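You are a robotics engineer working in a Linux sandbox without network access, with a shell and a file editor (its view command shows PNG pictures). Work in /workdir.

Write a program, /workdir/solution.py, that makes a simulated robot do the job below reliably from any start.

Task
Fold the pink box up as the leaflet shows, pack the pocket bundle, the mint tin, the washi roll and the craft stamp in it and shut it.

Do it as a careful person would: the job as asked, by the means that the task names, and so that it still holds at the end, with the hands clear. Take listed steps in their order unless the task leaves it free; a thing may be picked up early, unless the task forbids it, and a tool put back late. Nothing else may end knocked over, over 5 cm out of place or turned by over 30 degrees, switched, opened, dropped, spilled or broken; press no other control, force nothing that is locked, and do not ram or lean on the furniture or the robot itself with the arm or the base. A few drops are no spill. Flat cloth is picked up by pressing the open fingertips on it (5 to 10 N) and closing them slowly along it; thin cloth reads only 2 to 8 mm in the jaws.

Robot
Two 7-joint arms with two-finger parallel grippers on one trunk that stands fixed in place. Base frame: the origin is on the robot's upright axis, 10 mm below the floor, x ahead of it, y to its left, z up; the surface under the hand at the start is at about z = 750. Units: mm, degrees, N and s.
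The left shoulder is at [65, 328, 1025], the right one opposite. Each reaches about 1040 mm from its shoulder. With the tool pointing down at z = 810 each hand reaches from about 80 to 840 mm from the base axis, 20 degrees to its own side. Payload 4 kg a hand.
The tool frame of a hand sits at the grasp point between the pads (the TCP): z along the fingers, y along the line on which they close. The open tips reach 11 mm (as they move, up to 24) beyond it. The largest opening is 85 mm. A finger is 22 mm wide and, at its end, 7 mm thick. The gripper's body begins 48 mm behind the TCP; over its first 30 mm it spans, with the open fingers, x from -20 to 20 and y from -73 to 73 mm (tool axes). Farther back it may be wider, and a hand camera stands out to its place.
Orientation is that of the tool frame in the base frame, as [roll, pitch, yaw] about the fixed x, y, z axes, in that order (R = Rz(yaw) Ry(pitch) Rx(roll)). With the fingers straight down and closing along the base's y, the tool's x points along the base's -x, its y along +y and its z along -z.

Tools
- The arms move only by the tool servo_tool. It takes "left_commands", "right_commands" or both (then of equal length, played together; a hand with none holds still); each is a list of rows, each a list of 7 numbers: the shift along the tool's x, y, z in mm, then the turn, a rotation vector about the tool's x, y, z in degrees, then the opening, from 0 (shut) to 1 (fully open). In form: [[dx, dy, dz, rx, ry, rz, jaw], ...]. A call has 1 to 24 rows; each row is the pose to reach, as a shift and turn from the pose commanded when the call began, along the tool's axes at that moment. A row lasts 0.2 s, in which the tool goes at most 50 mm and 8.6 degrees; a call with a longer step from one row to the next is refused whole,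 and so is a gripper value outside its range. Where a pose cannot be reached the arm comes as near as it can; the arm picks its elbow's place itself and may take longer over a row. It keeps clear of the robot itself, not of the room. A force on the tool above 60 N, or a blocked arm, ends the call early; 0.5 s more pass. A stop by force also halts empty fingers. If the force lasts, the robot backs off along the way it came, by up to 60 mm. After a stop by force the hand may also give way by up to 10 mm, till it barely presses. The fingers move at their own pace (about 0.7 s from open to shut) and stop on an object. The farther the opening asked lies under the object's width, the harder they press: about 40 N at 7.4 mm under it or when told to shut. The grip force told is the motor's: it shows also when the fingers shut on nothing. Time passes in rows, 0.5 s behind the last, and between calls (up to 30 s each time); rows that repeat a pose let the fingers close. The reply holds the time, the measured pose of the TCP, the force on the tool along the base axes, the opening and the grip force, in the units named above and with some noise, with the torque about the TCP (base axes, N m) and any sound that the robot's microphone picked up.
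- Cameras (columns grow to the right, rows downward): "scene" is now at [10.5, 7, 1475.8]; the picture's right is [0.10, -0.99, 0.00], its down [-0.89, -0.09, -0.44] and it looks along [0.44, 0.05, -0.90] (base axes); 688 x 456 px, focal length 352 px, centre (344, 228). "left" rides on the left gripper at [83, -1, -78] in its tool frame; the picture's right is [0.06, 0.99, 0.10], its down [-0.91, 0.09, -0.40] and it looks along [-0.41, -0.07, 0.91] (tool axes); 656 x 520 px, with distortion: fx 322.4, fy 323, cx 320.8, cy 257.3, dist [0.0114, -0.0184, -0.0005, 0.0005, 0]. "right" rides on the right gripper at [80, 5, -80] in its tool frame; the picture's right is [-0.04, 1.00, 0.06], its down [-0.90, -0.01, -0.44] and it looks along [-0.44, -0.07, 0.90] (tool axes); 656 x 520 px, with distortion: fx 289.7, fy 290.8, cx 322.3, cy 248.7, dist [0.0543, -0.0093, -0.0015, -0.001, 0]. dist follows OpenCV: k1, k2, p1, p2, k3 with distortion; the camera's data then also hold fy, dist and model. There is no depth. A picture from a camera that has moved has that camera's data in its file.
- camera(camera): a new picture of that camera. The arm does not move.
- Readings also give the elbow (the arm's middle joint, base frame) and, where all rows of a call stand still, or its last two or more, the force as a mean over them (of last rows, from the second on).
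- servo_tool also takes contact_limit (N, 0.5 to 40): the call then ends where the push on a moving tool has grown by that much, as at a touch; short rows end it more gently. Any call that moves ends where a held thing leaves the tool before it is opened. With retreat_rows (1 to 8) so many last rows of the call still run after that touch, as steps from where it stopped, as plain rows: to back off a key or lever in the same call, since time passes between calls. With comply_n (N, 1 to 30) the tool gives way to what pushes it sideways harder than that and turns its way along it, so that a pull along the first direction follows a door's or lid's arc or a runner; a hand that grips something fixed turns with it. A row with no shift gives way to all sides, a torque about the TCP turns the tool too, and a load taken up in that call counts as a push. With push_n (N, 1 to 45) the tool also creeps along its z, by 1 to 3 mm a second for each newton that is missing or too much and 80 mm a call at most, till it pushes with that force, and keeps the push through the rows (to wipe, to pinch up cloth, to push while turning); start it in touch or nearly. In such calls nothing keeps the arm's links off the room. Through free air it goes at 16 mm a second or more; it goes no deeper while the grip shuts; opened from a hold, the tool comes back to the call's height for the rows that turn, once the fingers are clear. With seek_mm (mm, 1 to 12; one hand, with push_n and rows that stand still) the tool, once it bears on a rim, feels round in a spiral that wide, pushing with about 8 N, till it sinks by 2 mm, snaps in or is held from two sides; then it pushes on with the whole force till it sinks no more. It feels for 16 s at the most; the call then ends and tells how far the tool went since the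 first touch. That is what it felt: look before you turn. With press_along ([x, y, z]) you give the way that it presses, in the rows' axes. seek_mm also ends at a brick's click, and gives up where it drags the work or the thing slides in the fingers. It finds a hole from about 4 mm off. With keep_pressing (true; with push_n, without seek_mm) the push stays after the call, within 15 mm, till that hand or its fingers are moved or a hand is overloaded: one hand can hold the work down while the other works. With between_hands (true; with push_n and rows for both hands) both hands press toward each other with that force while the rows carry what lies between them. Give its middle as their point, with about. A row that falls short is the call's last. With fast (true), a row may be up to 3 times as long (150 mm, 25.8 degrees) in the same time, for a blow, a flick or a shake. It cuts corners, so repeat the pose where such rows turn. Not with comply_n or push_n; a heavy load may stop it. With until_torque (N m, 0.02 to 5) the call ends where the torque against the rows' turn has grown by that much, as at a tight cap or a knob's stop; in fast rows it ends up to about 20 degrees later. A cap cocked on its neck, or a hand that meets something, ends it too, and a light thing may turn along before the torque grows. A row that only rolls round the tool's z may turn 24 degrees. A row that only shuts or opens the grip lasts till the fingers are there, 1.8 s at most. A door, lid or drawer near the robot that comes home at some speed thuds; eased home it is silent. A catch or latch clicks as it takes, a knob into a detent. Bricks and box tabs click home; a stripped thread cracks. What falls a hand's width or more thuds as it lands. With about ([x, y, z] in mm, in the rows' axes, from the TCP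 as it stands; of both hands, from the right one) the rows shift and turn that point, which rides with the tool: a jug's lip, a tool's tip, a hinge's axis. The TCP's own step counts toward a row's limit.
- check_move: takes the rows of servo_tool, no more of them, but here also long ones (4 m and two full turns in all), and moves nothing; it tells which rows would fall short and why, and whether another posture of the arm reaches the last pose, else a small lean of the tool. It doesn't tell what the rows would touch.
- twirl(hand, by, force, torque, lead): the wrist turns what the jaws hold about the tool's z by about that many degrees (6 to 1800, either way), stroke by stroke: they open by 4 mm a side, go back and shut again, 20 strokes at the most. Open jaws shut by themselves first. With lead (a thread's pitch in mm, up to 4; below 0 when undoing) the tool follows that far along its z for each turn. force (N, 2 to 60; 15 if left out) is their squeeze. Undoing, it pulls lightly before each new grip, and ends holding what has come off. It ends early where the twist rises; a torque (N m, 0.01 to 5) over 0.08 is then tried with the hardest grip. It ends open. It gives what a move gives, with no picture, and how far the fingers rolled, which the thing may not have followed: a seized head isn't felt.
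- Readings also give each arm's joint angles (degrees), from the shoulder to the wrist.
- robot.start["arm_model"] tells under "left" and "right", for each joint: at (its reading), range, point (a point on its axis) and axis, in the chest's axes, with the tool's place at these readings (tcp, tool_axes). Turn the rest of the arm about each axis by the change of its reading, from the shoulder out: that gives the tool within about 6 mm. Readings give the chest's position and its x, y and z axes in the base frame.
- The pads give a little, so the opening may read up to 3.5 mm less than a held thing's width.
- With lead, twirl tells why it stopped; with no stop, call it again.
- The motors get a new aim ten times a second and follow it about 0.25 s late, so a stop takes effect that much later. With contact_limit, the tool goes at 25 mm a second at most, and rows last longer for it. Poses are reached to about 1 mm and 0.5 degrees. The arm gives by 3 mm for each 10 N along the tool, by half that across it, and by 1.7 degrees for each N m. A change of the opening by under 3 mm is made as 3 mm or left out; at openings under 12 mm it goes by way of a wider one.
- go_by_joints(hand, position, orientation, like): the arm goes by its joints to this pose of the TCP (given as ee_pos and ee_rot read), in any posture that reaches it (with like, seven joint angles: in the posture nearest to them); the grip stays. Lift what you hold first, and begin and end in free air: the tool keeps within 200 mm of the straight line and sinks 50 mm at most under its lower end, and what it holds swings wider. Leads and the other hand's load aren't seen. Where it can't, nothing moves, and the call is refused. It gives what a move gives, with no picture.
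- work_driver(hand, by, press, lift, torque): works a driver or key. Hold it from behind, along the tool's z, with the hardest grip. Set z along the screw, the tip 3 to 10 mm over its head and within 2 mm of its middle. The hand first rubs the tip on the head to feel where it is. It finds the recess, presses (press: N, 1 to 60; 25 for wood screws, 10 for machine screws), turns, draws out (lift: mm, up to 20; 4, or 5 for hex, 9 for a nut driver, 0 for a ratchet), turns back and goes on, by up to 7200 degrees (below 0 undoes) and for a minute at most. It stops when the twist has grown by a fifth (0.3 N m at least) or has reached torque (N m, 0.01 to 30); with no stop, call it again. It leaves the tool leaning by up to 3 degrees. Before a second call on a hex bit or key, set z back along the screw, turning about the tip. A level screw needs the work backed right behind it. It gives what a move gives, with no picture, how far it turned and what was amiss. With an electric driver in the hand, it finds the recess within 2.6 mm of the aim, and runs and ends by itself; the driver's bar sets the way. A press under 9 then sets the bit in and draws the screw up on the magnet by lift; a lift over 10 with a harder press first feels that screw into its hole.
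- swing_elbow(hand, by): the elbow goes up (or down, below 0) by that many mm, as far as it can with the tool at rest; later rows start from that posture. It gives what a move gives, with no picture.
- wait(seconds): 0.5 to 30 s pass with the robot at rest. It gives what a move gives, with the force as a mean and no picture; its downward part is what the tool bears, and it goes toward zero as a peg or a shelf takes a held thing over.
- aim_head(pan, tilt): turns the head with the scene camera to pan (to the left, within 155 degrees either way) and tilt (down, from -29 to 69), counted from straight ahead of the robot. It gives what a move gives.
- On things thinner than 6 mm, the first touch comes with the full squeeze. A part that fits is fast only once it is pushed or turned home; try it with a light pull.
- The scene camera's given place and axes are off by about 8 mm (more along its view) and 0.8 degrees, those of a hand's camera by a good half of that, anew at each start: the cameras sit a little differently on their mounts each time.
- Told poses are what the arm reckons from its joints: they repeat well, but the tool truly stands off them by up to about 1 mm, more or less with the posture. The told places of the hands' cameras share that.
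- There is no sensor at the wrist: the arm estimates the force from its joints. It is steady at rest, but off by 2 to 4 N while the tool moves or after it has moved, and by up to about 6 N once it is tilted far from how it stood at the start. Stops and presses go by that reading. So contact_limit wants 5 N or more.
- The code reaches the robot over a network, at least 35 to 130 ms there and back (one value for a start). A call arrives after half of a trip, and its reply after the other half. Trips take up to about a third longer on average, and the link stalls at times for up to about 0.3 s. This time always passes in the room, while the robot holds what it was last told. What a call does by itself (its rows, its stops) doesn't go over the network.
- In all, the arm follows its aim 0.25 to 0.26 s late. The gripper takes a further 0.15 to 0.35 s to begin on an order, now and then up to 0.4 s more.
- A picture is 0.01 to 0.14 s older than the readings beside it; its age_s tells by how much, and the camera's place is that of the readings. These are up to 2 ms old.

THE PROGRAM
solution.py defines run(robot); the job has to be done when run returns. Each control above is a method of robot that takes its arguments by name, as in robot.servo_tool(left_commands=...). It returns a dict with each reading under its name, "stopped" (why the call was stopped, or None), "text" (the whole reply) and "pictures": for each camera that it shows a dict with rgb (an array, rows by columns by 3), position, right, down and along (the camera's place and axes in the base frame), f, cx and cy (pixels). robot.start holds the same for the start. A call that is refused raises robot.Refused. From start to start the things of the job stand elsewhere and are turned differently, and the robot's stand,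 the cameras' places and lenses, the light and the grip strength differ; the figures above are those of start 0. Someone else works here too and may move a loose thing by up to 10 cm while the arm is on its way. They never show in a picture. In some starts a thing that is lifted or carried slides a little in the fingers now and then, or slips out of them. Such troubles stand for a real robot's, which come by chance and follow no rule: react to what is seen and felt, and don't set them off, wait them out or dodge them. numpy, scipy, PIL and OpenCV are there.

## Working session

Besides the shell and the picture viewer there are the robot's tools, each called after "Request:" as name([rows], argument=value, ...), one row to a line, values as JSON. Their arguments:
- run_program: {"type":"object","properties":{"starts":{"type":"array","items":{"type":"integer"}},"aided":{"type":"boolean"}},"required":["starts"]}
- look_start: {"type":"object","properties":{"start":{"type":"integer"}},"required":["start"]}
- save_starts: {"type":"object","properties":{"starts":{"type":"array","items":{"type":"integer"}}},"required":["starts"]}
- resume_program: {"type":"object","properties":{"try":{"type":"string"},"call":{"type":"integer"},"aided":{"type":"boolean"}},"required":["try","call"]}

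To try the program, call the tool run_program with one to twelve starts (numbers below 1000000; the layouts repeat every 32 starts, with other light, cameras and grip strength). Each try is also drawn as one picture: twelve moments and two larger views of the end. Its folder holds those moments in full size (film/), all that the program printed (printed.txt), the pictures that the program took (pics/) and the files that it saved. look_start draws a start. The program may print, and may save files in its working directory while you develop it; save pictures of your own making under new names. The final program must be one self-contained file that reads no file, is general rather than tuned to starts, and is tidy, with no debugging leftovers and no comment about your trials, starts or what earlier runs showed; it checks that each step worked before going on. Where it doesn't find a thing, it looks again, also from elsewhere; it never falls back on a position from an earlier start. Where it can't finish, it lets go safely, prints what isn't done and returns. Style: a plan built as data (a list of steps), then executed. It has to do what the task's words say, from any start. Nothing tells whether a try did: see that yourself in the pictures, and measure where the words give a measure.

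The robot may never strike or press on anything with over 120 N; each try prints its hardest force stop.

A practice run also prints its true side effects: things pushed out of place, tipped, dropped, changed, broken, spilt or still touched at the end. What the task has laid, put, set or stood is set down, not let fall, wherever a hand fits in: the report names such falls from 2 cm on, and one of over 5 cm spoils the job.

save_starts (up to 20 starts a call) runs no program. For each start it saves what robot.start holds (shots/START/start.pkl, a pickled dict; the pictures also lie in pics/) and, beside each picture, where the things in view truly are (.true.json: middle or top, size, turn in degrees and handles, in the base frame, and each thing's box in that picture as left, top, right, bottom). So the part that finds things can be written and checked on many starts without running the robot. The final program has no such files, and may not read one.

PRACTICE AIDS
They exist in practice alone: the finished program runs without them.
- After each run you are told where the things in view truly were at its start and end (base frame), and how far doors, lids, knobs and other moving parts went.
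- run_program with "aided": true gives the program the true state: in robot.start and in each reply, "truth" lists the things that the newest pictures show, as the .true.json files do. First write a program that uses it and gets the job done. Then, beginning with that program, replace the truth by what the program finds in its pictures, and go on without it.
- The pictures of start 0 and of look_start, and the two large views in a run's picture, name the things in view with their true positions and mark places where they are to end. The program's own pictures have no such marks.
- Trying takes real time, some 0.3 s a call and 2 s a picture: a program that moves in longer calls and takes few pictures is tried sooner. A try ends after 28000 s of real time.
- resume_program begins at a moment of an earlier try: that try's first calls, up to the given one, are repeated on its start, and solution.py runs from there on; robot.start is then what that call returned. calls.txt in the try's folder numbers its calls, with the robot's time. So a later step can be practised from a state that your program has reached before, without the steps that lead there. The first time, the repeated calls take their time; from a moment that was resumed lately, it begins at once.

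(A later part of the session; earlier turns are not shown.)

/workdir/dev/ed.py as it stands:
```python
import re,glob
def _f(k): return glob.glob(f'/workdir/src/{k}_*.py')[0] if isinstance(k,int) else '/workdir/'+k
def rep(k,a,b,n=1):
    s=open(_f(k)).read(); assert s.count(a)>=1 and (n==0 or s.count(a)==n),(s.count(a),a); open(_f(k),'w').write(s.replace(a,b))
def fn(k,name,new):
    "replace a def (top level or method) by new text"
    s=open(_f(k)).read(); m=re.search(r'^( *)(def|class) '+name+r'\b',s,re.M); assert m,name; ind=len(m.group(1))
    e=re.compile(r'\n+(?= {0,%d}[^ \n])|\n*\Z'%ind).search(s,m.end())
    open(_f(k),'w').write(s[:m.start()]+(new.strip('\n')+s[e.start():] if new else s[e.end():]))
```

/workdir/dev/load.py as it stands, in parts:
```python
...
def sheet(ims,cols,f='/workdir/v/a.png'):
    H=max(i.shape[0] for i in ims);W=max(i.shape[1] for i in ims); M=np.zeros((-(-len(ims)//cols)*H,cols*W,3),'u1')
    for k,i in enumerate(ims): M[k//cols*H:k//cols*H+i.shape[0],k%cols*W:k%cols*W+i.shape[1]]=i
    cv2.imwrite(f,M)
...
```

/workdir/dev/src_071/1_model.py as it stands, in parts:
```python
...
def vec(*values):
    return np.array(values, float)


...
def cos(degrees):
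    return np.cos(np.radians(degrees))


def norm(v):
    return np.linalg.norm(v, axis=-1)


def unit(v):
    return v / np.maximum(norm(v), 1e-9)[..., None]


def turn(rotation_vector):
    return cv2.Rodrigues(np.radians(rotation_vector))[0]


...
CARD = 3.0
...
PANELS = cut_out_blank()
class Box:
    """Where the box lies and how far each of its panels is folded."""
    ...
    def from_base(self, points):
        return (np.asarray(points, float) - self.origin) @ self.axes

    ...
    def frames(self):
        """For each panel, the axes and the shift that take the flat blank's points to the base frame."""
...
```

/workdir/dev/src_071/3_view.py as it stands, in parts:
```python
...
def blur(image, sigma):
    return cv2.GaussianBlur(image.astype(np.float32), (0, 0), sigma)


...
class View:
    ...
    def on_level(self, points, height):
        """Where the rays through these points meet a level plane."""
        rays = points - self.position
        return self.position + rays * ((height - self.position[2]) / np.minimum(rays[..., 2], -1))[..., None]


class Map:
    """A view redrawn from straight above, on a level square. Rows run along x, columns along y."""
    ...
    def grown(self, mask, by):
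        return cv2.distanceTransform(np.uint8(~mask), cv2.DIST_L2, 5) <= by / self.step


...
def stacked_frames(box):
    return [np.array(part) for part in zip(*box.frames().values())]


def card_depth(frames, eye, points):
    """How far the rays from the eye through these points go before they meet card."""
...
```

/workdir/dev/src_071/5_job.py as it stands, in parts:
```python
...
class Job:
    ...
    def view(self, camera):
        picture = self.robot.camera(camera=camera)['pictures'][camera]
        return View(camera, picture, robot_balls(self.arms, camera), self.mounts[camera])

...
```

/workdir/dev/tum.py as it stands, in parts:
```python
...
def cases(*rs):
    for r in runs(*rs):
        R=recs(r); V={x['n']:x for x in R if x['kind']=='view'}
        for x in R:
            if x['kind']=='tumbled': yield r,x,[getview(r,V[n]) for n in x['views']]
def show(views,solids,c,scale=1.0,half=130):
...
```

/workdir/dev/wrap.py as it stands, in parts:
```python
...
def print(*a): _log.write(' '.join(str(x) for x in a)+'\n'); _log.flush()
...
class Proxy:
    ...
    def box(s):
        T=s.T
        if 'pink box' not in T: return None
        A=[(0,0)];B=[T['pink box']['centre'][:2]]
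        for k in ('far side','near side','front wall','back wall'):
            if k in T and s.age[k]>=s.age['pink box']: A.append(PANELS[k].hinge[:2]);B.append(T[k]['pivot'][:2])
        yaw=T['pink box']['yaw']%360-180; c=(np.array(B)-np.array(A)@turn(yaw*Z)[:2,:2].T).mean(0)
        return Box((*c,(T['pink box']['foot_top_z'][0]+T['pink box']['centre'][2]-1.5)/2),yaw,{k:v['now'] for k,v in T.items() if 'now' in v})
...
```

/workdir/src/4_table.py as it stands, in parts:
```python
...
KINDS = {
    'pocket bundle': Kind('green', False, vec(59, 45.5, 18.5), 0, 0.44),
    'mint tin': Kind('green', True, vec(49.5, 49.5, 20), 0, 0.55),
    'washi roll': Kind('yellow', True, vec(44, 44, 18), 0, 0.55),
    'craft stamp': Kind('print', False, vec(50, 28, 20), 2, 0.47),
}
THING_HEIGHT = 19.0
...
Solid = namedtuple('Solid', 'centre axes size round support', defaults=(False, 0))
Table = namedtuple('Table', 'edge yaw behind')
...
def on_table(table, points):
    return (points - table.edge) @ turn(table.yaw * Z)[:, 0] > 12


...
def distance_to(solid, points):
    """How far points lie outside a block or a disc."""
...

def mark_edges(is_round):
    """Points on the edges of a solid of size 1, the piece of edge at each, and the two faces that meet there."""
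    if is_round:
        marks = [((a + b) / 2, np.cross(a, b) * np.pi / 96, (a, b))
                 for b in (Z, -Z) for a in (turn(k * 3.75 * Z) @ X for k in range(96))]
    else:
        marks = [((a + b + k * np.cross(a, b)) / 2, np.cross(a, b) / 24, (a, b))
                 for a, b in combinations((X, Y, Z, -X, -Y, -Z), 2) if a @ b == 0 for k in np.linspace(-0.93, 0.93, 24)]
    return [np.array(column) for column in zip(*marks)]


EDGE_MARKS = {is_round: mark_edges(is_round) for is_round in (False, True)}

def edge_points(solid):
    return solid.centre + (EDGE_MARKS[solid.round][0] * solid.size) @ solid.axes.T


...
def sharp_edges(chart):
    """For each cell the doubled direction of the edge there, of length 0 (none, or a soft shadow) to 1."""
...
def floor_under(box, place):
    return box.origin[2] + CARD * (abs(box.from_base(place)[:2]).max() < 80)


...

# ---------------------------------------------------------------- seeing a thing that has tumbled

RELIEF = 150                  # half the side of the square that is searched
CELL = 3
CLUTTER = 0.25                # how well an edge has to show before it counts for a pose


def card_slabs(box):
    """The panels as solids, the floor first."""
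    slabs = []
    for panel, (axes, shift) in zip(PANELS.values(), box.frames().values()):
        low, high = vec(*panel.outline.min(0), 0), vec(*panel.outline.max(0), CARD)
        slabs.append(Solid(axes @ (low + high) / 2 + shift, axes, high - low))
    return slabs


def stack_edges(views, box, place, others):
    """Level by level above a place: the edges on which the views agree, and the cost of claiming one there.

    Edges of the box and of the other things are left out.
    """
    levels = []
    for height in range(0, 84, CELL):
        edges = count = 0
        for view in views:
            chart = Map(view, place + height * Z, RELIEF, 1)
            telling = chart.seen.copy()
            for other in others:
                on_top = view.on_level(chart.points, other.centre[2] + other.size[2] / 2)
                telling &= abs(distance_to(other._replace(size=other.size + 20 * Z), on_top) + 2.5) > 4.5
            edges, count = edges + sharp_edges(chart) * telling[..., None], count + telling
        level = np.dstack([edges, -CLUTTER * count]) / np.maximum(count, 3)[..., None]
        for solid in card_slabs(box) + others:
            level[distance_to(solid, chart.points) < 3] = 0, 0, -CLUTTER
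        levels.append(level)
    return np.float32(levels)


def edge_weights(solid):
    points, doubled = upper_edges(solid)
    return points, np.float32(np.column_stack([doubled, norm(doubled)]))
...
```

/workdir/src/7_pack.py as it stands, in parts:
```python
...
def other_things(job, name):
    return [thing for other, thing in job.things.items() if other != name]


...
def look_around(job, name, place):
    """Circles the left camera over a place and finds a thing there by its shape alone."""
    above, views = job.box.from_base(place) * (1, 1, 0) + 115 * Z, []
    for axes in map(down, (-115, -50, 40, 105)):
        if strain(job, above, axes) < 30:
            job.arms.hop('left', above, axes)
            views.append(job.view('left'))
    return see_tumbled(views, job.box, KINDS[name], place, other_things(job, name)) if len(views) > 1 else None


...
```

```bash
cd /workdir && python3 - <<'E'
exec(open('/workdir/dev/ed.py').read())
s=open('src/4_table.py').read()
i=s.index('# ---------------------------------------------------------------- seeing a thing that has tumbled')
s=s[:i]+'''# ---------------------------------------------------------------- seeing a thing that has tumbled

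SEARCHED = 140                # half the side of the square that is searched
CLUTTER = 0.25                # how well an edge has to show before it counts for a pose
KN, INNER, PINKW, MASK = 0.5, 0.5, 0.3, 2.5


def card_slabs(box):
    """The panels as solids, the floor first."""
    slabs = []
    for panel, (axes, shift) in zip(PANELS.values(), box.frames().values()):
        low, high = vec(*panel.outline.min(0), 0), vec(*panel.outline.max(0), CARD)
        slabs.append(Solid(axes @ (low + high) / 2 + shift, axes, high - low))
    return slabs


class Witness:
    """What one view tells about poses of a thing. Edges of the box and of the other things tell nothing."""

    def __init__(self, view, box, table, place, others):
        chart = Map(view, place + THING_HEIGHT * Z, SEARCHED + 50, 1)
        self.eye, self.corner, self.side = np.float32(view.position), np.float32(chart.points[0, 0]), len(chart.seen)
        points = chart.points.reshape(-1, 3)
        depth = card_depth(stacked_frames(box), view.position, points)
        cover = np.float32(self.eye[2] + unit(points - self.eye)[:, 2] * depth).reshape(chart.seen.shape)
        card = np.isfinite(cover)
        for other in others:
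            outline = cv2.convexHull(np.column_stack(self.cells(*edge_points(other).T)[::-1]))
            card &= (new := cv2.fillConvexPoly(np.zeros_like(cover), outline, other.centre[2])) < cover
            cover = np.maximum(cover, new)
        known = np.zeros_like(chart.seen)
        for points in map(edge_points, card_slabs(box) + others):
            known[self.cells(*points[points[:, 2] > cover[self.cells(*points.T)] - 6].T)] = True
        known = chart.grown(known, MASK)
        leaflet = np.zeros_like(chart.seen)
        leaflet[self.cells(*table.behind.T)] = True
        telling = chart.seen & on_table(table, view.on_level(chart.points, place[2])) & ~chart.grown(leaflet, 15)
        self.cover = np.where(telling, cover, np.inf)     # the height below which a point is hidden
        spot = np.zeros_like(cover)
        if card.sum() > 2000:
            spot = np.clip((np.median(chart.pink[card]) - blur(chart.pink, 1.5) - 0.2) / 0.1, -1, 1)
            spot *= ~chart.grown(~card, 2)
        self.layers = np.dstack([sharp_edges(chart) * ~known[..., None], -CLUTTER * (1 - KN * known), PINKW * spot])

    def cells(self, x, y, z):
        scale = (self.corner[2] - self.eye[2]) / (z - self.eye[2])
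        return tuple(np.int32(np.clip(eye - corner + 0.5 + (value - eye) * scale, 0, self.side - 1))
                     for value, eye, corner in zip((x, y), self.eye, self.corner))

    def soften(self, sigma):
        self.evidence = blur(self.layers, sigma)
        self.evidence[..., :2] *= np.hypot(1, sigma / 1.6)

    def support(self, wire, centres, axes):
        """For each pose, the length of the edges that should show and do, less some of those that don't."""
        marks, pieces, faces = wire
        x, y, z = (axes[:, k] @ marks.T + centres[:, k, None] for k in range(3))
        eye = np.einsum('ni,nij->nj', self.eye - centres, axes)
        one, other = (eye @ face.T > (marks * face).sum(1) for face in faces.transpose(1, 0, 2))
        shows = (one ^ other) + (one & other) * np.float32(INNER * (1 - faces.prod(1).sum(1)))
        rise = axes[:, 2] @ pieces.T / (z - self.eye[2])
        dx, dy = (axes[:, k] @ pieces.T - (value - self.eye[k]) * rise for k, value in enumerate((x, y)))
        length, cells = np.sqrt(dx * dx + dy * dy + 1e-6), self.cells(x, y, z)
        a, b, cost, _ = self.evidence[cells].transpose(2, 0, 1)
        if PINKW:
            cost = cost + self.evidence[..., 3][self.cells(*(0.8 * v + 0.2 * centres[:, k, None] for k, v in enumerate((x, y, z))))]
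        borne_out = (a * (dy * dy - dx * dx) - 2 * b * dx * dy) / length + cost * length
        return (borne_out * shows * (z > self.cover[cells] - 3)).sum(1)


def settled(thing, box, others):
    """A thing lies on a face unless it clearly leans, and on the floor unless it is well above it."""
    up = max((*thing.axes.T, *-thing.axes.T), key=lambda axis: axis[2])
    if up[2] > cos(13):
        thing = thing._replace(axes=Rotation.align_vectors([Z], [up])[0].as_matrix() @ thing.axes)
    above_floor = edge_points(thing)[:, 2].min() - floor_under(box, thing.centre)
    return thing._replace(centre=thing.centre - above_floor * Z) if above_floor < 7 else thing


def see_tumbled(views, box, table, kind, place, others, keep=None):
    """The pose, any way up, in which a thing's edges agree with pictures from several sides, if there is one.

    Poses (centre, quaternion, scale) are drawn at random; ever fewer of the best climb on ever sharper edges.
    """
    place, chance, count = vec(*place[:2], box.origin[2]), np.random.default_rng(SEED), 200000
    witnesses = [Witness(view, box, table, place, others) for view in views]
    marks, pieces, faces = mark_edges(kind.round, 6, with_sides=True)
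    wire = [np.float32(part) for part in (marks * kind.size, pieces * kind.size, faces)]

    def rate(poses):
        if len(poses) > 500:
            return np.concatenate([rate(part) for part in np.array_split(poses, 2)])
        centres = np.float32(poses[:, :3])
        axes = np.float32(Rotation.from_quat(poses[:, 3:7]).as_matrix() * np.clip(poses[:, 7:, None], 0.92, 1.08))
        clash = np.maximum(0, place[2] - 2 - centres[:, 2] - (axes[:, 2] @ wire[0].T).min(1))
        clash += sum(np.maximum(0, 7 - distance_to(other, centres)) for other in others)
        if keep is not None:
            clash += 10 * (norm(centres - keep) < 42)
        return np.mean([witness.support(wire, centres, axes) for witness in witnesses], 0) - 4 * clash

    angles = chance.uniform(-180, 180, (count, 3))
    turns = Rotation.from_euler('xyz', np.where(chance.random((count, 3)) < (0.5, 0.6, 0), angles // 90 * 90, angles),
                                degrees=True)
    heights = np.maximum(1, chance.uniform(-25, 25, count)) - (turns.as_matrix()[:, 2] @ wire[0].T).min(1)
    poses = np.column_stack([place[:2] + chance.uniform(-SEARCHED, SEARCHED, (count, 2)), place[2] + heights,
                             turns.as_quat(), np.ones(count)])
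    for count, sigma, steps in STAGES:
        for witness in witnesses:
            witness.soften(sigma)
        poses = poses[:count]
        ratings = rate(poses)
        for _ in range(steps):
            stride = chance.uniform(0.2, 1, (count, 1)) * (0.5 + sigma) * vec(1, 1, 1, *[0.03] * 4, 0.015)
            trials = poses + chance.normal(0, stride)
            new = rate(trials)
            poses, ratings = np.where((new > ratings)[:, None], trials, poses), np.maximum(new, ratings)
        poses = poses[np.argsort(-ratings)]
    thing = Solid(poses[0, :3], Rotation.from_quat(poses[0, 3:7]).as_matrix(),
                  kind.size * np.clip(poses[0, 7], 0.92, 1.08), kind.round, ratings.max())
    return settled(thing, box, others) if thing.support > LEAST else None


SEED, LEAST = 0, -99
STAGES = (200000, 3, 0), (4000, 2.5, 14), (600, 1.5, 30), (80, 0.6, 80)
'''
open('src/4_table.py','w').write(s)
fn(4,'mark_edges','''def mark_edges(is_round, count, with_sides=False):
    """Points on the edges of a solid of size 1, the piece of edge at each, and the two faces that meet there.

    There are so many to an edge or a quarter circle. With sides, a disc is taken for a prism.
    """
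    if is_round:
        ring = [turn(k * 90 / count * Z) @ X for k in range(4 * count + 1)]
        marks = [((a + b) / 2, np.cross(a, b) * np.pi / 4 / count, (a, b)) for b in (Z, -Z) for a in ring[1:]]
        marks += [(unit(a + b) / 2, Z, (a, b)) for a, b in zip(ring, ring[1:]) if with_sides]
    else:
        marks = [((a + b + k * np.cross(a, b)) / 2, np.cross(a, b) / count, (a, b))
                 for a, b in combinations((X, Y, Z, -X, -Y, -Z), 2) if a @ b == 0
                 for k in np.linspace(-1, 1, count) * (0.97 - 1 / count)]
    return [np.array(column) for column in zip(*marks)]
''')
rep(4,"{is_round: mark_edges(is_round) for","{is_round: mark_edges(is_round, 24) for")
rep(4,"""        for points in map(edge_points, card_slabs(box) + others):
""","""        for solid in card_slabs(box) + others:
            points = solid.centre + (FINE[solid.round] * solid.size) @ solid.axes.T
""")
rep(4,"SEED, LEAST = 0, -99","FINE={r:mark_edges(r,80)[0] for r in (False,True)}\nSEED, LEAST = 0, -99")
rep(7,"    return see_tumbled(views, job.box, KINDS[name], place, other_things(job, name)) if len(views) > 1 else None",
"""    if len(views) > 1:
        return see_tumbled(views, job.box, job.table, KINDS[name], place, other_things(job, name))""")
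E
cat > dev/tum2.py <<'E'
exec(open('/workdir/dev/tum.py').read())
def tl(t): return np.degrees(np.arccos(min(1,abs(t.axes[2,2]))))
def one(r,x,views,neg=True):
    b=Box(**x['box']); t0=time.time(); T=x['T'].get(x['name']); tab=Table(*views[0].rec['table']); a=(views,b,tab,KINDS[x['name']],x['place'],[Solid(*o) for o in x['others']])
    t=see_tumbled(*a); dt=time.time()-t0; d=abs(x['place']-T['centre'])[:2].max(); e=t.centre-T['centre']; tt=min(T['tilt'],180-T['tilt'])
    ok=norm(e)<6 and abs(tl(t)-tt)<14
    n=see_tumbled(*a,keep=vec(*T['centre'])) if neg and norm(e)<42 else t
    print(r,x['views'][-1],x['name'].split()[1],'OK ' if ok else 'BAD' if d<125 else 'far',f's{t.support:.0f} n{n.support:.0f}',b.from_base(t.centre).round(),f'tilt{tl(t):.0f}/{T["tilt"]}',e.round(),'d',round(d),'neg at',b.from_base(n.centre).round(),len(views),f'{dt:.0f}s',flush=True)
    return t,n
if __name__=='__main__' and sys.argv[0].endswith('tum2.py'):
    ONLY=None; NEG=True; PART=None
    for a in sys.argv[1:]:
        if '=' in a: exec(a)
    for k,(r,x,views) in enumerate(cases(*[a for a in sys.argv[1:] if '=' not in a])):
        if ONLY and f"{int(r.split('.')[0])}.{r.split('.')[1]}#{x['views'][-1]}" not in ONLY: continue
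        if PART is not None and k%2!=PART: continue
        one(r,x,views,NEG)
E
export OMP_NUM_THREADS=1 OPENBLAS_NUM_THREADS=1; for p in 0 1; do python3 dev/tum2.py 65 66 69 71 PART=$p > /tmp/t$p.txt 2>&1 & done; sleep 570; cat /tmp/t0.txt /tmp/t1.txt | wc -l; tail -3 /tmp/t0.txt
```

```text
101
69.13 593 stamp BAD s72 n72 [47. 24. 12.] tilt0/180 [80. 68. -1.] d 1 neg at [47. 24. 12.] 4 4s
69.14 387 tin OK  s159 n119 [-31.  23.  13.] tilt0/0 [-0. -0. -1.] d 1 neg at [-30.  24.  13.] 4 5s
69.14 428 stamp OK  s92 n51 [-33. 281.   9.] tilt0/0 [-1.  0. -1.] d 0 neg at [-32. 280.   9.] 4 5s
```

```bash
cd /workdir && sleep 200; sort /tmp/t0.txt /tmp/t1.txt | awk '$4!="OK" || substr($5,2)+0<60' | cut -c1-135; cat /tmp/t0.txt /tmp/t1.txt | wc -l
```

```text
65.15 500 roll far s46 n46 [ 31. -36.  32.] tilt0/90 [  16. -153.   10.] d 154 neg at [ 31. -36.  32.] 4 7s
65.15 532 bundle OK  s53 n34 [118. 204.   9.] tilt0/180 [-2. -0.  1.] d 25 neg at [ 11. 143.  10.] 4 6s
66.2 535 stamp far s18 n3 [ 6. 13. 37.] tilt82/0 [ 3. -1.  7.] d 147 neg at [ -55. -204.   42.] 4 7s
66.2 555 stamp far s0 n0 [-201.  194.   17.] tilt0/0 [-211.  170.  -13.] d 280 neg at [-201.  194.   17.] 4 4s
66.2 565 stamp far s0 n0 [273. 416.  59.] tilt45/0 [252. 414.  28.] d 280 neg at [273. 416.  59.] 4 6s
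66.2 575 stamp far s20 n20 [ 37. 614.  36.] tilt69/0 [  7. 601.   5.] d 480 neg at [ 37. 614.  36.] 4 7s
66.2 585 stamp far s29 n29 [129. 554.  27.] tilt90/0 [101. 545.  -4.] d 480 neg at [129. 554.  27.] 4 4s
66.2 595 stamp far s13 n13 [356. 106.  63.] tilt74/0 [348. 108.  32.] d 208 neg at [356. 106.  63.] 4 5s
66.3 458 roll far s0 n0 [-212.  193.   43.] tilt90/82 [-250.  151.    0.] d 234 neg at [-212.  193.   43.] 4 5s
66.3 478 roll far s0 n0 [-224.  269.   22.] tilt90/82 [-260.  227.  -20.] d 260 neg at [-224.  269.   22.] 4 5s
66.3 488 roll far s14 n14 [-48. 276.  23.] tilt90/82 [-85. 233. -20.] d 260 neg at [-48. 276.  23.] 4 5s
66.3 498 roll far s12 n12 [-191.  518.   25.] tilt73/82 [-226.  476.  -18.] d 460 neg at [-191.  518.   25.] 4 5s
66.3 508 roll far s10 n10 [-23. 641.  31.] tilt50/82 [-58. 598. -11.] d 460 neg at [-23. 641.  31.] 4 6s
66.3 518 roll far s23 n13 [43. 45. 50.] tilt61/82 [5. 1. 8.] d 154 neg at [319. 178.  44.] 4 5s
66.7 362 bundle OK  s53 n26 [ -9. 102.  24.] tilt55/55 [ 1. -1.  0.] d 30 neg at [116. 159.   9.] 4 5s
66.9 463 stamp OK  s42 n11 [  1. 110.  13.] tilt90/90 [ 1.  1. -1.] d 24 neg at [42. 15. 38.] 4 8s
69.12 490 stamp OK  s44 n8 [-6. 47. 28.] tilt87/93 [ 0. -0. -2.] d 47 neg at [35. 16. 24.] 4 8s
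69.12 516 stamp far s17 n17 [  32. -228.   47.] tilt77/92 [  29. -276.   18.] d 175 neg at [  32. -228.   47.] 4 5s
69.12 526 stamp OK  s50 n13 [-6. 47. 27.] tilt86/92 [ 0.  0. -2.] d 47 neg at [36. 11. 21.] 4 6s
69.12 536 stamp far s0 n0 [-209.  437.   25.] tilt90/92 [-189.  396.   -5.] d 268 neg at [-209.  437.   25.] 4 5s
69.12 546 stamp far s0 n0 [263. 178.  57.] tilt41/92 [274. 122.  28.] d 268 neg at [263. 178.  57.] 4 5s
69.12 556 stamp far s2 n2 [-158.  562.   31.] tilt82/92 [-134.  520.    1.] d 468 neg at [-158.  562.   31.] 4 5s
69.12 566 stamp far s12 n12 [218. 661.  28.] tilt52/92 [245. 606.  -2.] d 468 neg at [218. 661.  28.] 4 5s
69.12 576 stamp far s15 n15 [42. 24. 31.] tilt23/92 [ 48. -25.   1.] d 162 neg at [42. 24. 31.] 4 6s
69.13 513 stamp BAD s81 n81 [48. 23. 18.] tilt18/90 [117.  24.   1.] d 33 neg at [48. 23. 18.] 4 6s
69.13 539 stamp OK  s45 n12 [-72.   4.  16.] tilt90/90 [-3.  1. -1.] d 142 neg at [  38. -241.   30.] 4 6s
69.13 593 stamp BAD s72 n72 [47. 24. 12.] tilt0/180 [80. 68. -1.] d 1 neg at [47. 24. 12.] 4 4s
69.16 497 stamp far s15 n15 [  -5. -234.   27.] tilt75/71 [  17. -289.  -18.] d 186 neg at [  -5. -234.   27.] 4 6s
69.16 507 stamp OK  s51 n11 [ 3. 56. 46.] tilt73/71 [0. 1. 0.] d 56 neg at [-34.  15.  31.] 4 5s
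69.16 517 stamp OK  s19 n1 [ 1. 52. 43.] tilt72/71 [-1. -3. -3.] d 123 neg at [-75.  61.  28.] 4 6s
69.16 527 stamp OK  s14 n6 [ 3. 54. 40.] tilt76/71 [ 0. -2. -6.] d 147 neg at [41. 34. 30.] 4 5s
69.16 537 stamp far s17 n17 [-30. 526.  60.] tilt64/71 [-71. 466.  14.] d 323 neg at [-30. 526.  60.] 4 5s
69.16 547 stamp far s14 n14 [ 59. 527.  46.] tilt56/71 [ 17. 475.   0.] d 323 neg at [ 59. 527.  46.] 4 6s
69.7 465 stamp BAD s10 n10 [-31.  16.  41.] tilt75/180 [-67.  30.   9.] d 66 neg at [-31.  16.  41.] 4 7s
71.134 432 stamp far s11 n11 [  43. -235.   32.] tilt75/0 [  63. -412.   22.] d 299 neg at [  43. -235.   32.] 4 4s
71.134 442 stamp OK  s26 n15 [-57. 172.  10.] tilt0/0 [ 2.  2. -1.] d 143 neg at [-34. 185.  54.] 4 5s
71.134 452 stamp far s21 n21 [214. 505.  67.] tilt61/0 [302. 309.  57.] d 185 neg at [214. 505.  67.] 4 5s
71.147 384 bundle BAD s54 n4 [-79. 184.  10.] tilt0/127 [  2.  19. -16.] d 1 neg at [-79. 186.   9.] 4 5s
71.147 457 stamp OK  s35 n6 [-23.  99.  14.] tilt90/90 [ 0.  0. -1.] d 71 neg at [-31.  16.  31.] 4 5s
136
```

```bash
cd /workdir && sed -i 's/clash += 10 \* (norm/clash += 100 * (norm/' src/4_table.py && cat > /tmp/a.py <<'E'
exec(open('/workdir/dev/tum2.py').read())
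ims=[]
for r,x,views in cases('69.13','69.7','65.15','66.2'):
    if (r,x['views'][-1]) in (('69.13',513),('69.7',465),('65.15',500),('66.2',585)):
        T=x['T'][x['name']]; b=Box(**x['box']); O=[Solid(*o) for o in x['others']]
        print([b.from_base(o.centre).round() for o in O],[(k,b.from_base(x['T'][k]['centre']).round()) for k in KINDS])
        t,n=one(r,x,views,False)
        ims+=show(views,[t]+O,t.centre if r!='69.7' else vec(*T['centre']),1.0,120)
sheet(ims,4)
E
python3 /tmp/a.py
```

```text
[array([ 31., -37.,  12.]), array([-32.,  17.,  12.]), array([ 8., 30., 12.])] [('pocket bundle', array([31., 23., 13.])), ('mint tin', array([-33.,  17.,  13.])), ('washi roll', array([ 33., -37.,  12.])), ('craft stamp', array([-70.,   4.,  17.]))]
69.13 513 stamp BAD s81 n81 [48. 23. 18.] tilt18/90 [117.  24.   1.] d 33 neg at [48. 23. 18.] 4 4s
[array([29., 14., 12.]), array([ 32., -38.,  12.]), array([-36.,  17.,  12.])] [('pocket bundle', array([30., 15., 13.])), ('mint tin', array([-36.,  17.,  13.])), ('washi roll', array([ 31., -38.,  13.])), ('craft stamp', array([39., -5., 32.]))]
69.7 465 stamp BAD s10 n10 [-31.  16.  41.] tilt75/180 [-67.  30.   9.] d 66 neg at [-31.  16.  41.] 4 4s
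[array([ 30., -38.,  12.]), array([  7., 156.,  10.])] [('pocket bundle', array([ 6., 31., 26.])), ('mint tin', array([ 31., -38.,  13.])), ('washi roll', array([ 22., 117.,  22.])), ('craft stamp', array([ 11., 162.,  10.]))]
65.15 500 roll far s46 n46 [ 31. -36.  32.] tilt0/90 [  16. -153.   10.] d 154 neg at [ 31. -36.  32.] 4 4s
[array([ 30., -38.,  12.]), array([24., 25., 12.]), array([-39.,  16.,  12.])] [('pocket bundle', array([25., 26., 12.])), ('mint tin', array([-38.,  17.,  14.])), ('washi roll', array([ 31., -37.,  13.])), ('craft stamp', array([ 3., 14., 31.]))]
66.2 585 stamp far s29 n29 [129. 554.  27.] tilt90/0 [101. 545.  -4.] d 480 neg at [129. 554.  27.] 4 5s
```

View /workdir/v/a.png

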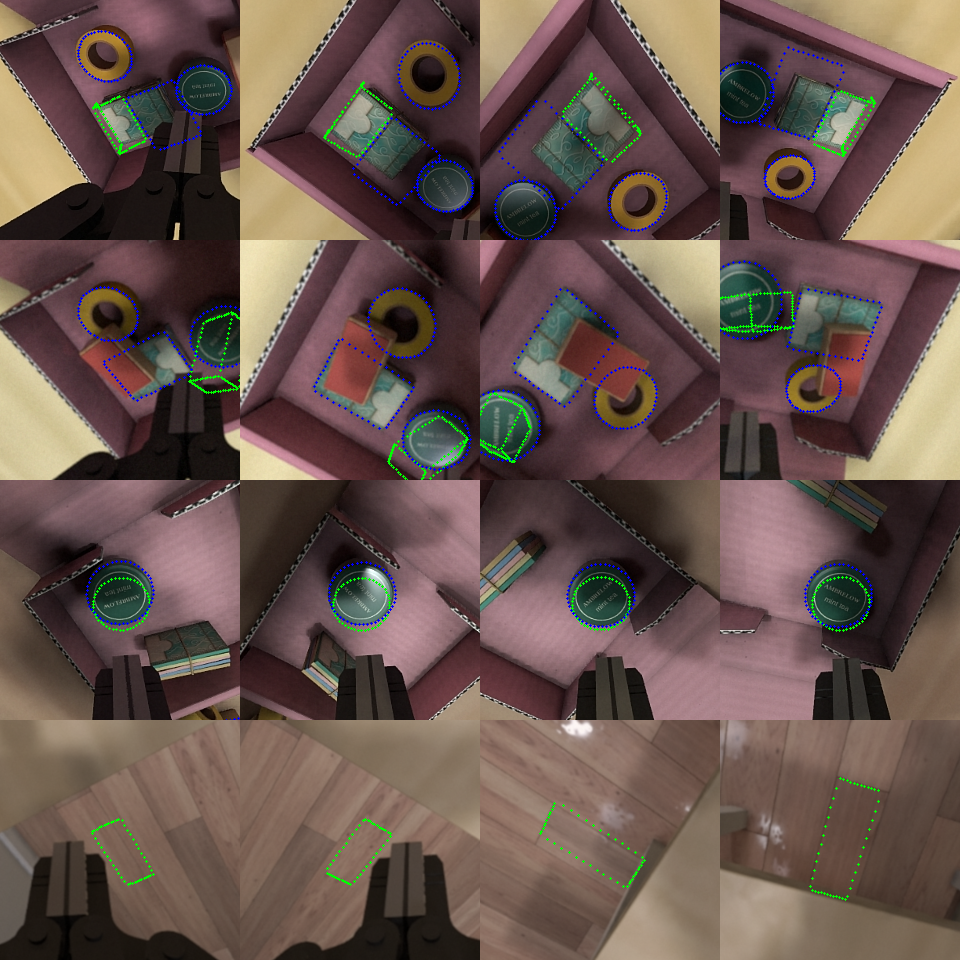

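```bash
cd /workdir && grep -n "thing #" runs/069_start13/log.txt | tail -22 | cut -c1-120 | head -12; python3 - <<'E'
exec(open('/workdir/dev/ed.py').read())
rep(4,"- 0.2) / 0.1, -1, 1)","- 0.15) / 0.1, 0, 1)")
rep(4,"        for solid in card_slabs(box) + others:\n            points","        for solid in card_slabs(box) + others + [other._replace(size=other.size - (9, 9, 0)) for other in others if other.round]:\n            points")
rep(4,"0.5, 0.5, 0.3, 2.5","0.5, 0.5, 0.25, 2.5")
E
cat > /tmp/only.txt <<'E'
ONLY='69.7#465,65.15#500,66.2#585,66.2#575,69.12#490,69.12#526,69.16#471,69.16#507,66.9#463,66.3#417,66.3#432,66.3#468,66.3#564,71.147#457,71.147#483,69.13#539,69.0#444,69.0#358,66.7#362,71.134#452,69.12#516,69.16#537'
E
export OMP_NUM_THREADS=1 OPENBLAS_NUM_THREADS=1; for p in 0 1; do python3 dev/tum2.py 65 66.2 66.3 66.7 66.9 69.0 69.7 69.12 69.13 69.16 71.134 71.147 PART=$p $(cat /tmp/only.txt) > /tmp/t$p.txt 2>&1 & done; wait; sort /tmp/t0.txt /tmp/t1.txt | cut -c1-135
```

```text
365:  thing #403 at [127,144] roll 0.79[1,-2] tin 0.82[-1,-0] bundle 0.69[-3,-2]
383:  thing #421 at [65,91] tin 0.79[1,0] bundle 0.69[-1,-2]
402:  thing #442 at [120,261] roll 0.82[2,-1] tin 0.82[1,-1]
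416:  thing #456 at [-35,17] tin 0.81[0,0] bundle 0.48[-7,8]
421:  thing #458 at [47,268] roll 0.84[1,-1]
434:  thing #469 at [24,110] roll 0.79[1,-1] tin 0.78[-2,-2] bundle 0.74[0,-2]
453:  thing #490 at [32,-37] roll 0.83[-0,-0] tin 0.76[-1,-0] bundle 0.70[-0,-0]
458:  thing #492 at [-55,297] stamp 0.75[-1,-0]
471:  thing #503 at [-38,-13] roll 0.66[-2,0] tin 0.81[1,0] bundle 0.47[-23,6] stamp 0.53[-0,0]
473:  thing #505 at [-70,5] tin 0.83[1,0]
482:  thing #517 at [-74,-139]
484:  thing #519 at [0,0] roll 0.83[-0,0] tin 0.78[-1,0] bundle 0.72[-0,0] stamp 0.49[-0,0]
65.15 500 roll far s48 n48 [17. 27. 24.] tilt90/90 [ -1. -90.   2.] d 154 neg at [17. 27. 24.] 4 6s
66.2 575 stamp far s20 n20 [ 37. 614.  36.] tilt69/0 [  7. 601.   5.] d 480 neg at [ 37. 614.  36.] 4 6s
66.2 585 stamp far s29 n29 [129. 554.  27.] tilt90/0 [101. 545.  -4.] d 480 neg at [129. 554.  27.] 4 6s
66.3 417 roll OK  s69 n20 [40. 48. 42.] tilt44/42 [ 1.  0. -0.] d 1 neg at [-32.  22.  23.] 4 5s
66.3 432 roll OK  s66 n29 [42. 48. 42.] tilt84/82 [ 0.  2. -1.] d 2 neg at [-30.  23.  29.] 4 4s
66.3 468 roll OK  s65 n25 [39. 44. 43.] tilt82/82 [1. 1. 0.] d 43 neg at [-32.  19.  29.] 4 5s
66.3 564 stamp OK  s67 n36 [-35.  27.  36.] tilt0/0 [-0.  1.  3.] d 3 neg at [39. 43. 46.] 4 4s
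66.7 362 bundle OK  s54 n27 [ -9. 103.  24.] tilt55/55 [ 1. -1. -0.] d 30 neg at [116. 158.   9.] 4 6s
66.9 463 stamp OK  s42 n9 [  1. 110.  13.] tilt90/90 [ 1.  2. -1.] d 24 neg at [41. 15. 31.] 4 7s
69.0 358 bundle OK  s68 n11 [49. 94. 37.] tilt57/60 [ 0. -2. -0.] d 19 neg at [-50.  72.  24.] 4 6s
69.0 444 tin OK  s85 n18 [-25.  56.  27.] tilt90/89 [ 0. -0. -0.] d 15 neg at [-28. 184.  26.] 4 7s
69.12 490 stamp OK  s44 n14 [-6. 47. 28.] tilt87/93 [ 1. -0. -1.] d 47 neg at [34. 10. 28.] 4 5s
69.12 516 stamp far s17 n17 [  49. -231.   32.] tilt76/92 [  46. -280.    2.] d 175 neg at [  49. -231.   32.] 4 6s
69.12 526 stamp OK  s51 n9 [-6. 47. 28.] tilt86/92 [ 0. -0. -2.] d 47 neg at [-27.  10.  28.] 4 7s
69.13 539 stamp OK  s48 n12 [-71.   3.  17.] tilt90/90 [-2.  1. -0.] d 142 neg at [  36. -240.   31.] 4 7s
69.16 471 stamp OK  s57 n9 [ 4. 55. 46.] tilt73/71 [-0. -0.  1.] d 7 neg at [50. 63. 18.] 4 5s
69.16 507 stamp OK  s48 n15 [ 3. 56. 46.] tilt71/71 [0. 0. 0.] d 56 neg at [42. 73. 16.] 4 6s
69.16 537 stamp far s17 n17 [-30. 526.  60.] tilt64/71 [-71. 466.  14.] d 323 neg at [-30. 526.  60.] 4 6s
69.7 465 stamp OK  s48 n8 [40. -5. 31.] tilt0/180 [ 1.  0. -1.] d 66 neg at [-48.  75.  17.] 4 6s
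71.134 452 stamp far s21 n21 [214. 505.  67.] tilt61/0 [302. 309.  57.] d 185 neg at [214. 505.  67.] 4 6s
71.147 457 stamp OK  s36 n1 [-23.  99.  14.] tilt90/90 [-1.  0. -1.] d 71 neg at [ -70. -127.   38.] 4 6s
71.147 483 stamp BAD s18 n4 [-25.  95.  15.] tilt75/90 [-2. -3.  0.] d 23 neg at [ 23. -27.  32.] 4 6s
```

```bash
cd /workdir && cat > /tmp/a.py <<'E'
exec(open('/workdir/dev/tum2.py').read())
ims=[]
for r,x,views in cases('71.147','66.9'):
    if (r,x['views'][-1]) in (('71.147',483),('66.9',463)):
        T=x['T'][x['name']]; b=Box(**x['box']); O=[Solid(*o) for o in x['others']]
        t,n=one(r,x,views,False)
        ims+=show(views,[t]+O,vec(*T['centre']),1.0,120)
        for v in views:
            w=Witness(v,b,Table(*v.rec['table']),vec(*x['place'][:2],b.origin[2]),O); i,j=w.cells(*vec(*T['centre']))
            im=np.dstack([norm(w.layers[...,:2])*255]*3); im[...,2]+=80*(w.cover>b.origin[2]+20); im[...,0]+=120*(w.layers[...,2]>-.2)
            ims.append(cv2.resize(np.uint8(np.clip(im,0,255))[i-60:i+60,j-60:j+60],None,fx=2,fy=2))
sheet(ims,4)
E
python3 /tmp/a.py
```

```text
71.147 483 stamp BAD s18 n18 [-25.  95.  15.] tilt75/90 [-2. -3.  0.] d 23 neg at [-25.  95.  15.] 4 7s
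66.9 463 stamp OK  s42 n42 [  1. 110.  13.] tilt90/90 [ 1.  2. -1.] d 24 neg at [  1. 110.  13.] 4 7s
```

View /workdir/v/a.png

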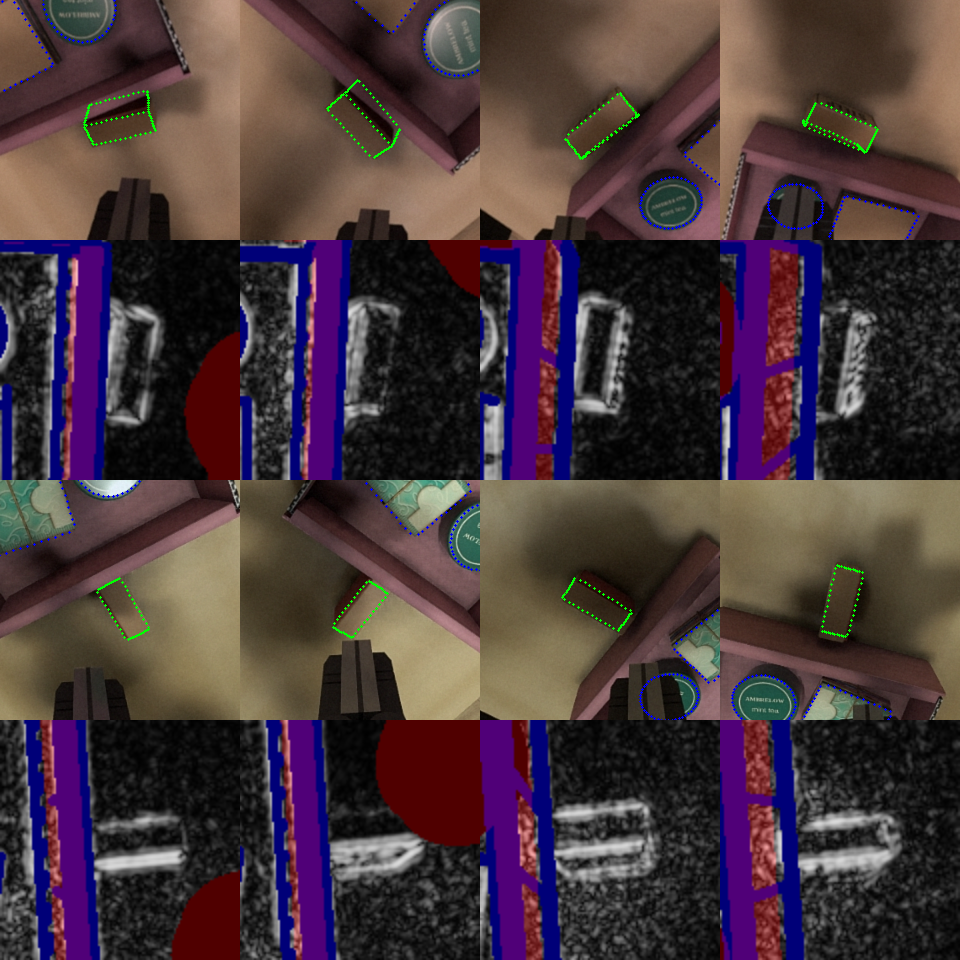

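```bash
cd /workdir && export OMP_NUM_THREADS=1 OPENBLAS_NUM_THREADS=1; go(){ python3 dev/tum2.py 66.2 66.3 66.7 66.9 69.0 69.7 69.12 69.13 69.16 71.134 71.147 $(cat /tmp/only.txt) "$@" 2>&1 | awk '{printf "%s%s/%s ", ($4=="OK"?"":$4), substr($5,2), substr($6,2)} END{print ""}' | sed "s/^/$* : /"; }; (go INNER=1 SEED=1; go INNER=1 CLUTTER=0.18 SEED=2) > /tmp/t0.txt & (go CLUTTER=0.18 SEED=3; go INNER=0.8 KN=1 SEED=4) > /tmp/t1.txt; wait; cat /tmp/t0.txt /tmp/t1.txt
```

```text
INNER=1 SEED=1 : far21/21 far32/32 75/20 72/29 70/26 82/37 63/38 51/15 80/12 95/21 62/7 50/9 far22/22 59/12 61/16 71/11 61/19 far18/18 far34/34 36/1 BAD29/0 
INNER=1 CLUTTER=0.18 SEED=2 : far36/36 far51/51 88/30 83/40 81/39 95/53 81/52 65/23 97/29 106/30 76/17 61/28 far25/25 71/26 68/22 81/21 70/25 far26/26 far54/54 47/12 40/18 
CLUTTER=0.18 SEED=3 : far30/30 far41/41 79/30 76/37 74/35 80/44 65/39 53/20 80/24 95/26 60/16 53/28 far19/19 60/28 56/18 67/26 55/22 far23/23 far27/27 42/8 BAD30/11 
INNER=0.8 KN=1 SEED=4 : far20/20 far31/31 84/27 76/36 72/35 85/51 65/32 51/19 85/25 95/25 61/15 57/20 far20/20 65/24 60/16 75/17 64/21 far18/18 far31/31 40/8 BAD29/12 
```

```bash
cd /workdir && export OMP_NUM_THREADS=1 OPENBLAS_NUM_THREADS=1; go(){ python3 dev/tum2.py 66.2 66.3 66.7 66.9 69.0 69.7 69.12 69.13 69.16 71.134 71.147 $(cat /tmp/only.txt) "$@" 2>&1 | awk '{printf "%s%s/%s ", ($4=="OK"?"":$4), substr($5,2), substr($6,2)} END{print ""}' | sed "s/^/$* : /"; }; (go INNER=1 CLUTTER=0.31 SEED=5; go INNER=1 CLUTTER=0.36 KN=1 SEED=6) > /tmp/t0.txt & (go INNER=1 CLUTTER=0.31 KN=1 SEED=7; go INNER=1 CLUTTER=0.31 KN=1 MASK=3.5 SEED=8) > /tmp/t1.txt; wait; cat /tmp/t0.txt /tmp/t1.txt
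```

```text
INNER=1 CLUTTER=0.31 SEED=5 : far17/17 far24/24 65/10 61/19 60/16 67/27 50/21 39/0 64/5 85/14 BAD17/0 43/7 far19/19 46/4 53/14 62/3 52/9 far16/16 far22/22 30/0 14/0 
INNER=1 CLUTTER=0.36 KN=1 SEED=6 : far15/15 far17/17 73/16 62/25 60/23 74/41 49/12 35/1 69/15 85/14 BAD10/3 47/7 far18/18 55/4 52/14 68/8 58/13 far13/13 far24/24 26/2 BAD5/0 
INNER=1 CLUTTER=0.31 KN=1 SEED=7 : far18/18 far25/25 79/21 70/30 66/29 80/46 59/22 43/10 80/20 92/20 57/8 53/11 far20/20 61/11 58/15 73/14 63/17 far16/16 far23/23 30/2 20/4 
INNER=1 CLUTTER=0.31 KN=1 MASK=3.5 SEED=8 : far19/19 far23/23 72/17 65/27 62/26 76/40 55/25 45/11 79/15 86/16 51/1 50/8 far20/20 55/14 55/12 66/9 59/11 far16/16 far27/27 33/7 18/4 
```

```bash
cd /workdir && sed -i 's/np.hypot(1, sigma \/ 1.6)/np.hypot(1, sigma \/ GAIN)/; s/^KN, INNER, PINKW, MASK = .*/KN, INNER, PINKW, MASK, GAIN = 1, 1, 0.25, 3, 1.6/; s/^CLUTTER = 0.25/CLUTTER = 0.3 /' src/4_table.py && cat > /tmp/b.py <<'E'
exec(open('/workdir/dev/tum2.py').read())
C=[c for c in cases('69.7','69.12','69.16','71.147','66.9') if (c[0],c[1]['views'][-1]) in (('69.7',465),('69.12',490),('71.147',457),('69.16',507))]
for v in sys.argv[1:]:
    exec(v); out=[]; t0=time.time()
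    for r,x,views in C:
        for SEED in range(6):
            t=see_tumbled(views,Box(**x['box']),Table(*views[0].rec['table']),KINDS[x['name']],x['place'],[Solid(*o) for o in x['others']]); out.append(f'{t.support:.0f}')
        out.append('|')
    print(v,*out,f'{(time.time()-t0)/24:.1f}s',flush=True)
E
export OMP_NUM_THREADS=1 OPENBLAS_NUM_THREADS=1; python3 /tmp/b.py GAIN=1.6 GAIN=1.1 GAIN=0.8 > /tmp/t0.txt & python3 /tmp/b.py 'GAIN=1.1;STAGES=(200000,4,0),(4000,3,14),(600,1.5,30),(80,0.6,80)' 'GAIN=1.1;STAGES=(200000,3,0),(12000,2.5,10),(1500,1.8,25),(100,0.6,80)' > /tmp/t1.txt; wait; cat /tmp/t0.txt /tmp/t1.txt
```

```text
GAIN=1.6 53 53 57 52 53 51 | 51 52 52 52 53 52 | 62 60 60 62 62 59 | 33 34 35 34 33 35 | 6.9s
GAIN=1.1 59 63 64 60 56 60 | 56 56 56 54 55 56 | 63 66 65 66 65 65 | 39 39 41 39 37 34 | 7.1s
GAIN=0.8 72 73 74 75 70 74 | 62 62 62 61 62 60 | 69 69 70 69 72 71 | 46 45 43 45 42 47 | 7.5s
GAIN=1.1;STAGES=(200000,4,0),(4000,3,14),(600,1.5,30),(80,0.6,80) 61 63 64 64 60 58 | 56 56 56 54 55 56 | 64 63 64 65 64 65 | 36 40 38 38 38 36 | 6.3s
GAIN=1.1;STAGES=(200000,3,0),(12000,2.5,10),(1500,1.8,25),(100,0.6,80) 59 61 64 63 62 63 | 56 56 56 56 54 56 | 63 64 62 65 64 66 | 39 35 37 38 41 34 | 8.3s
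```

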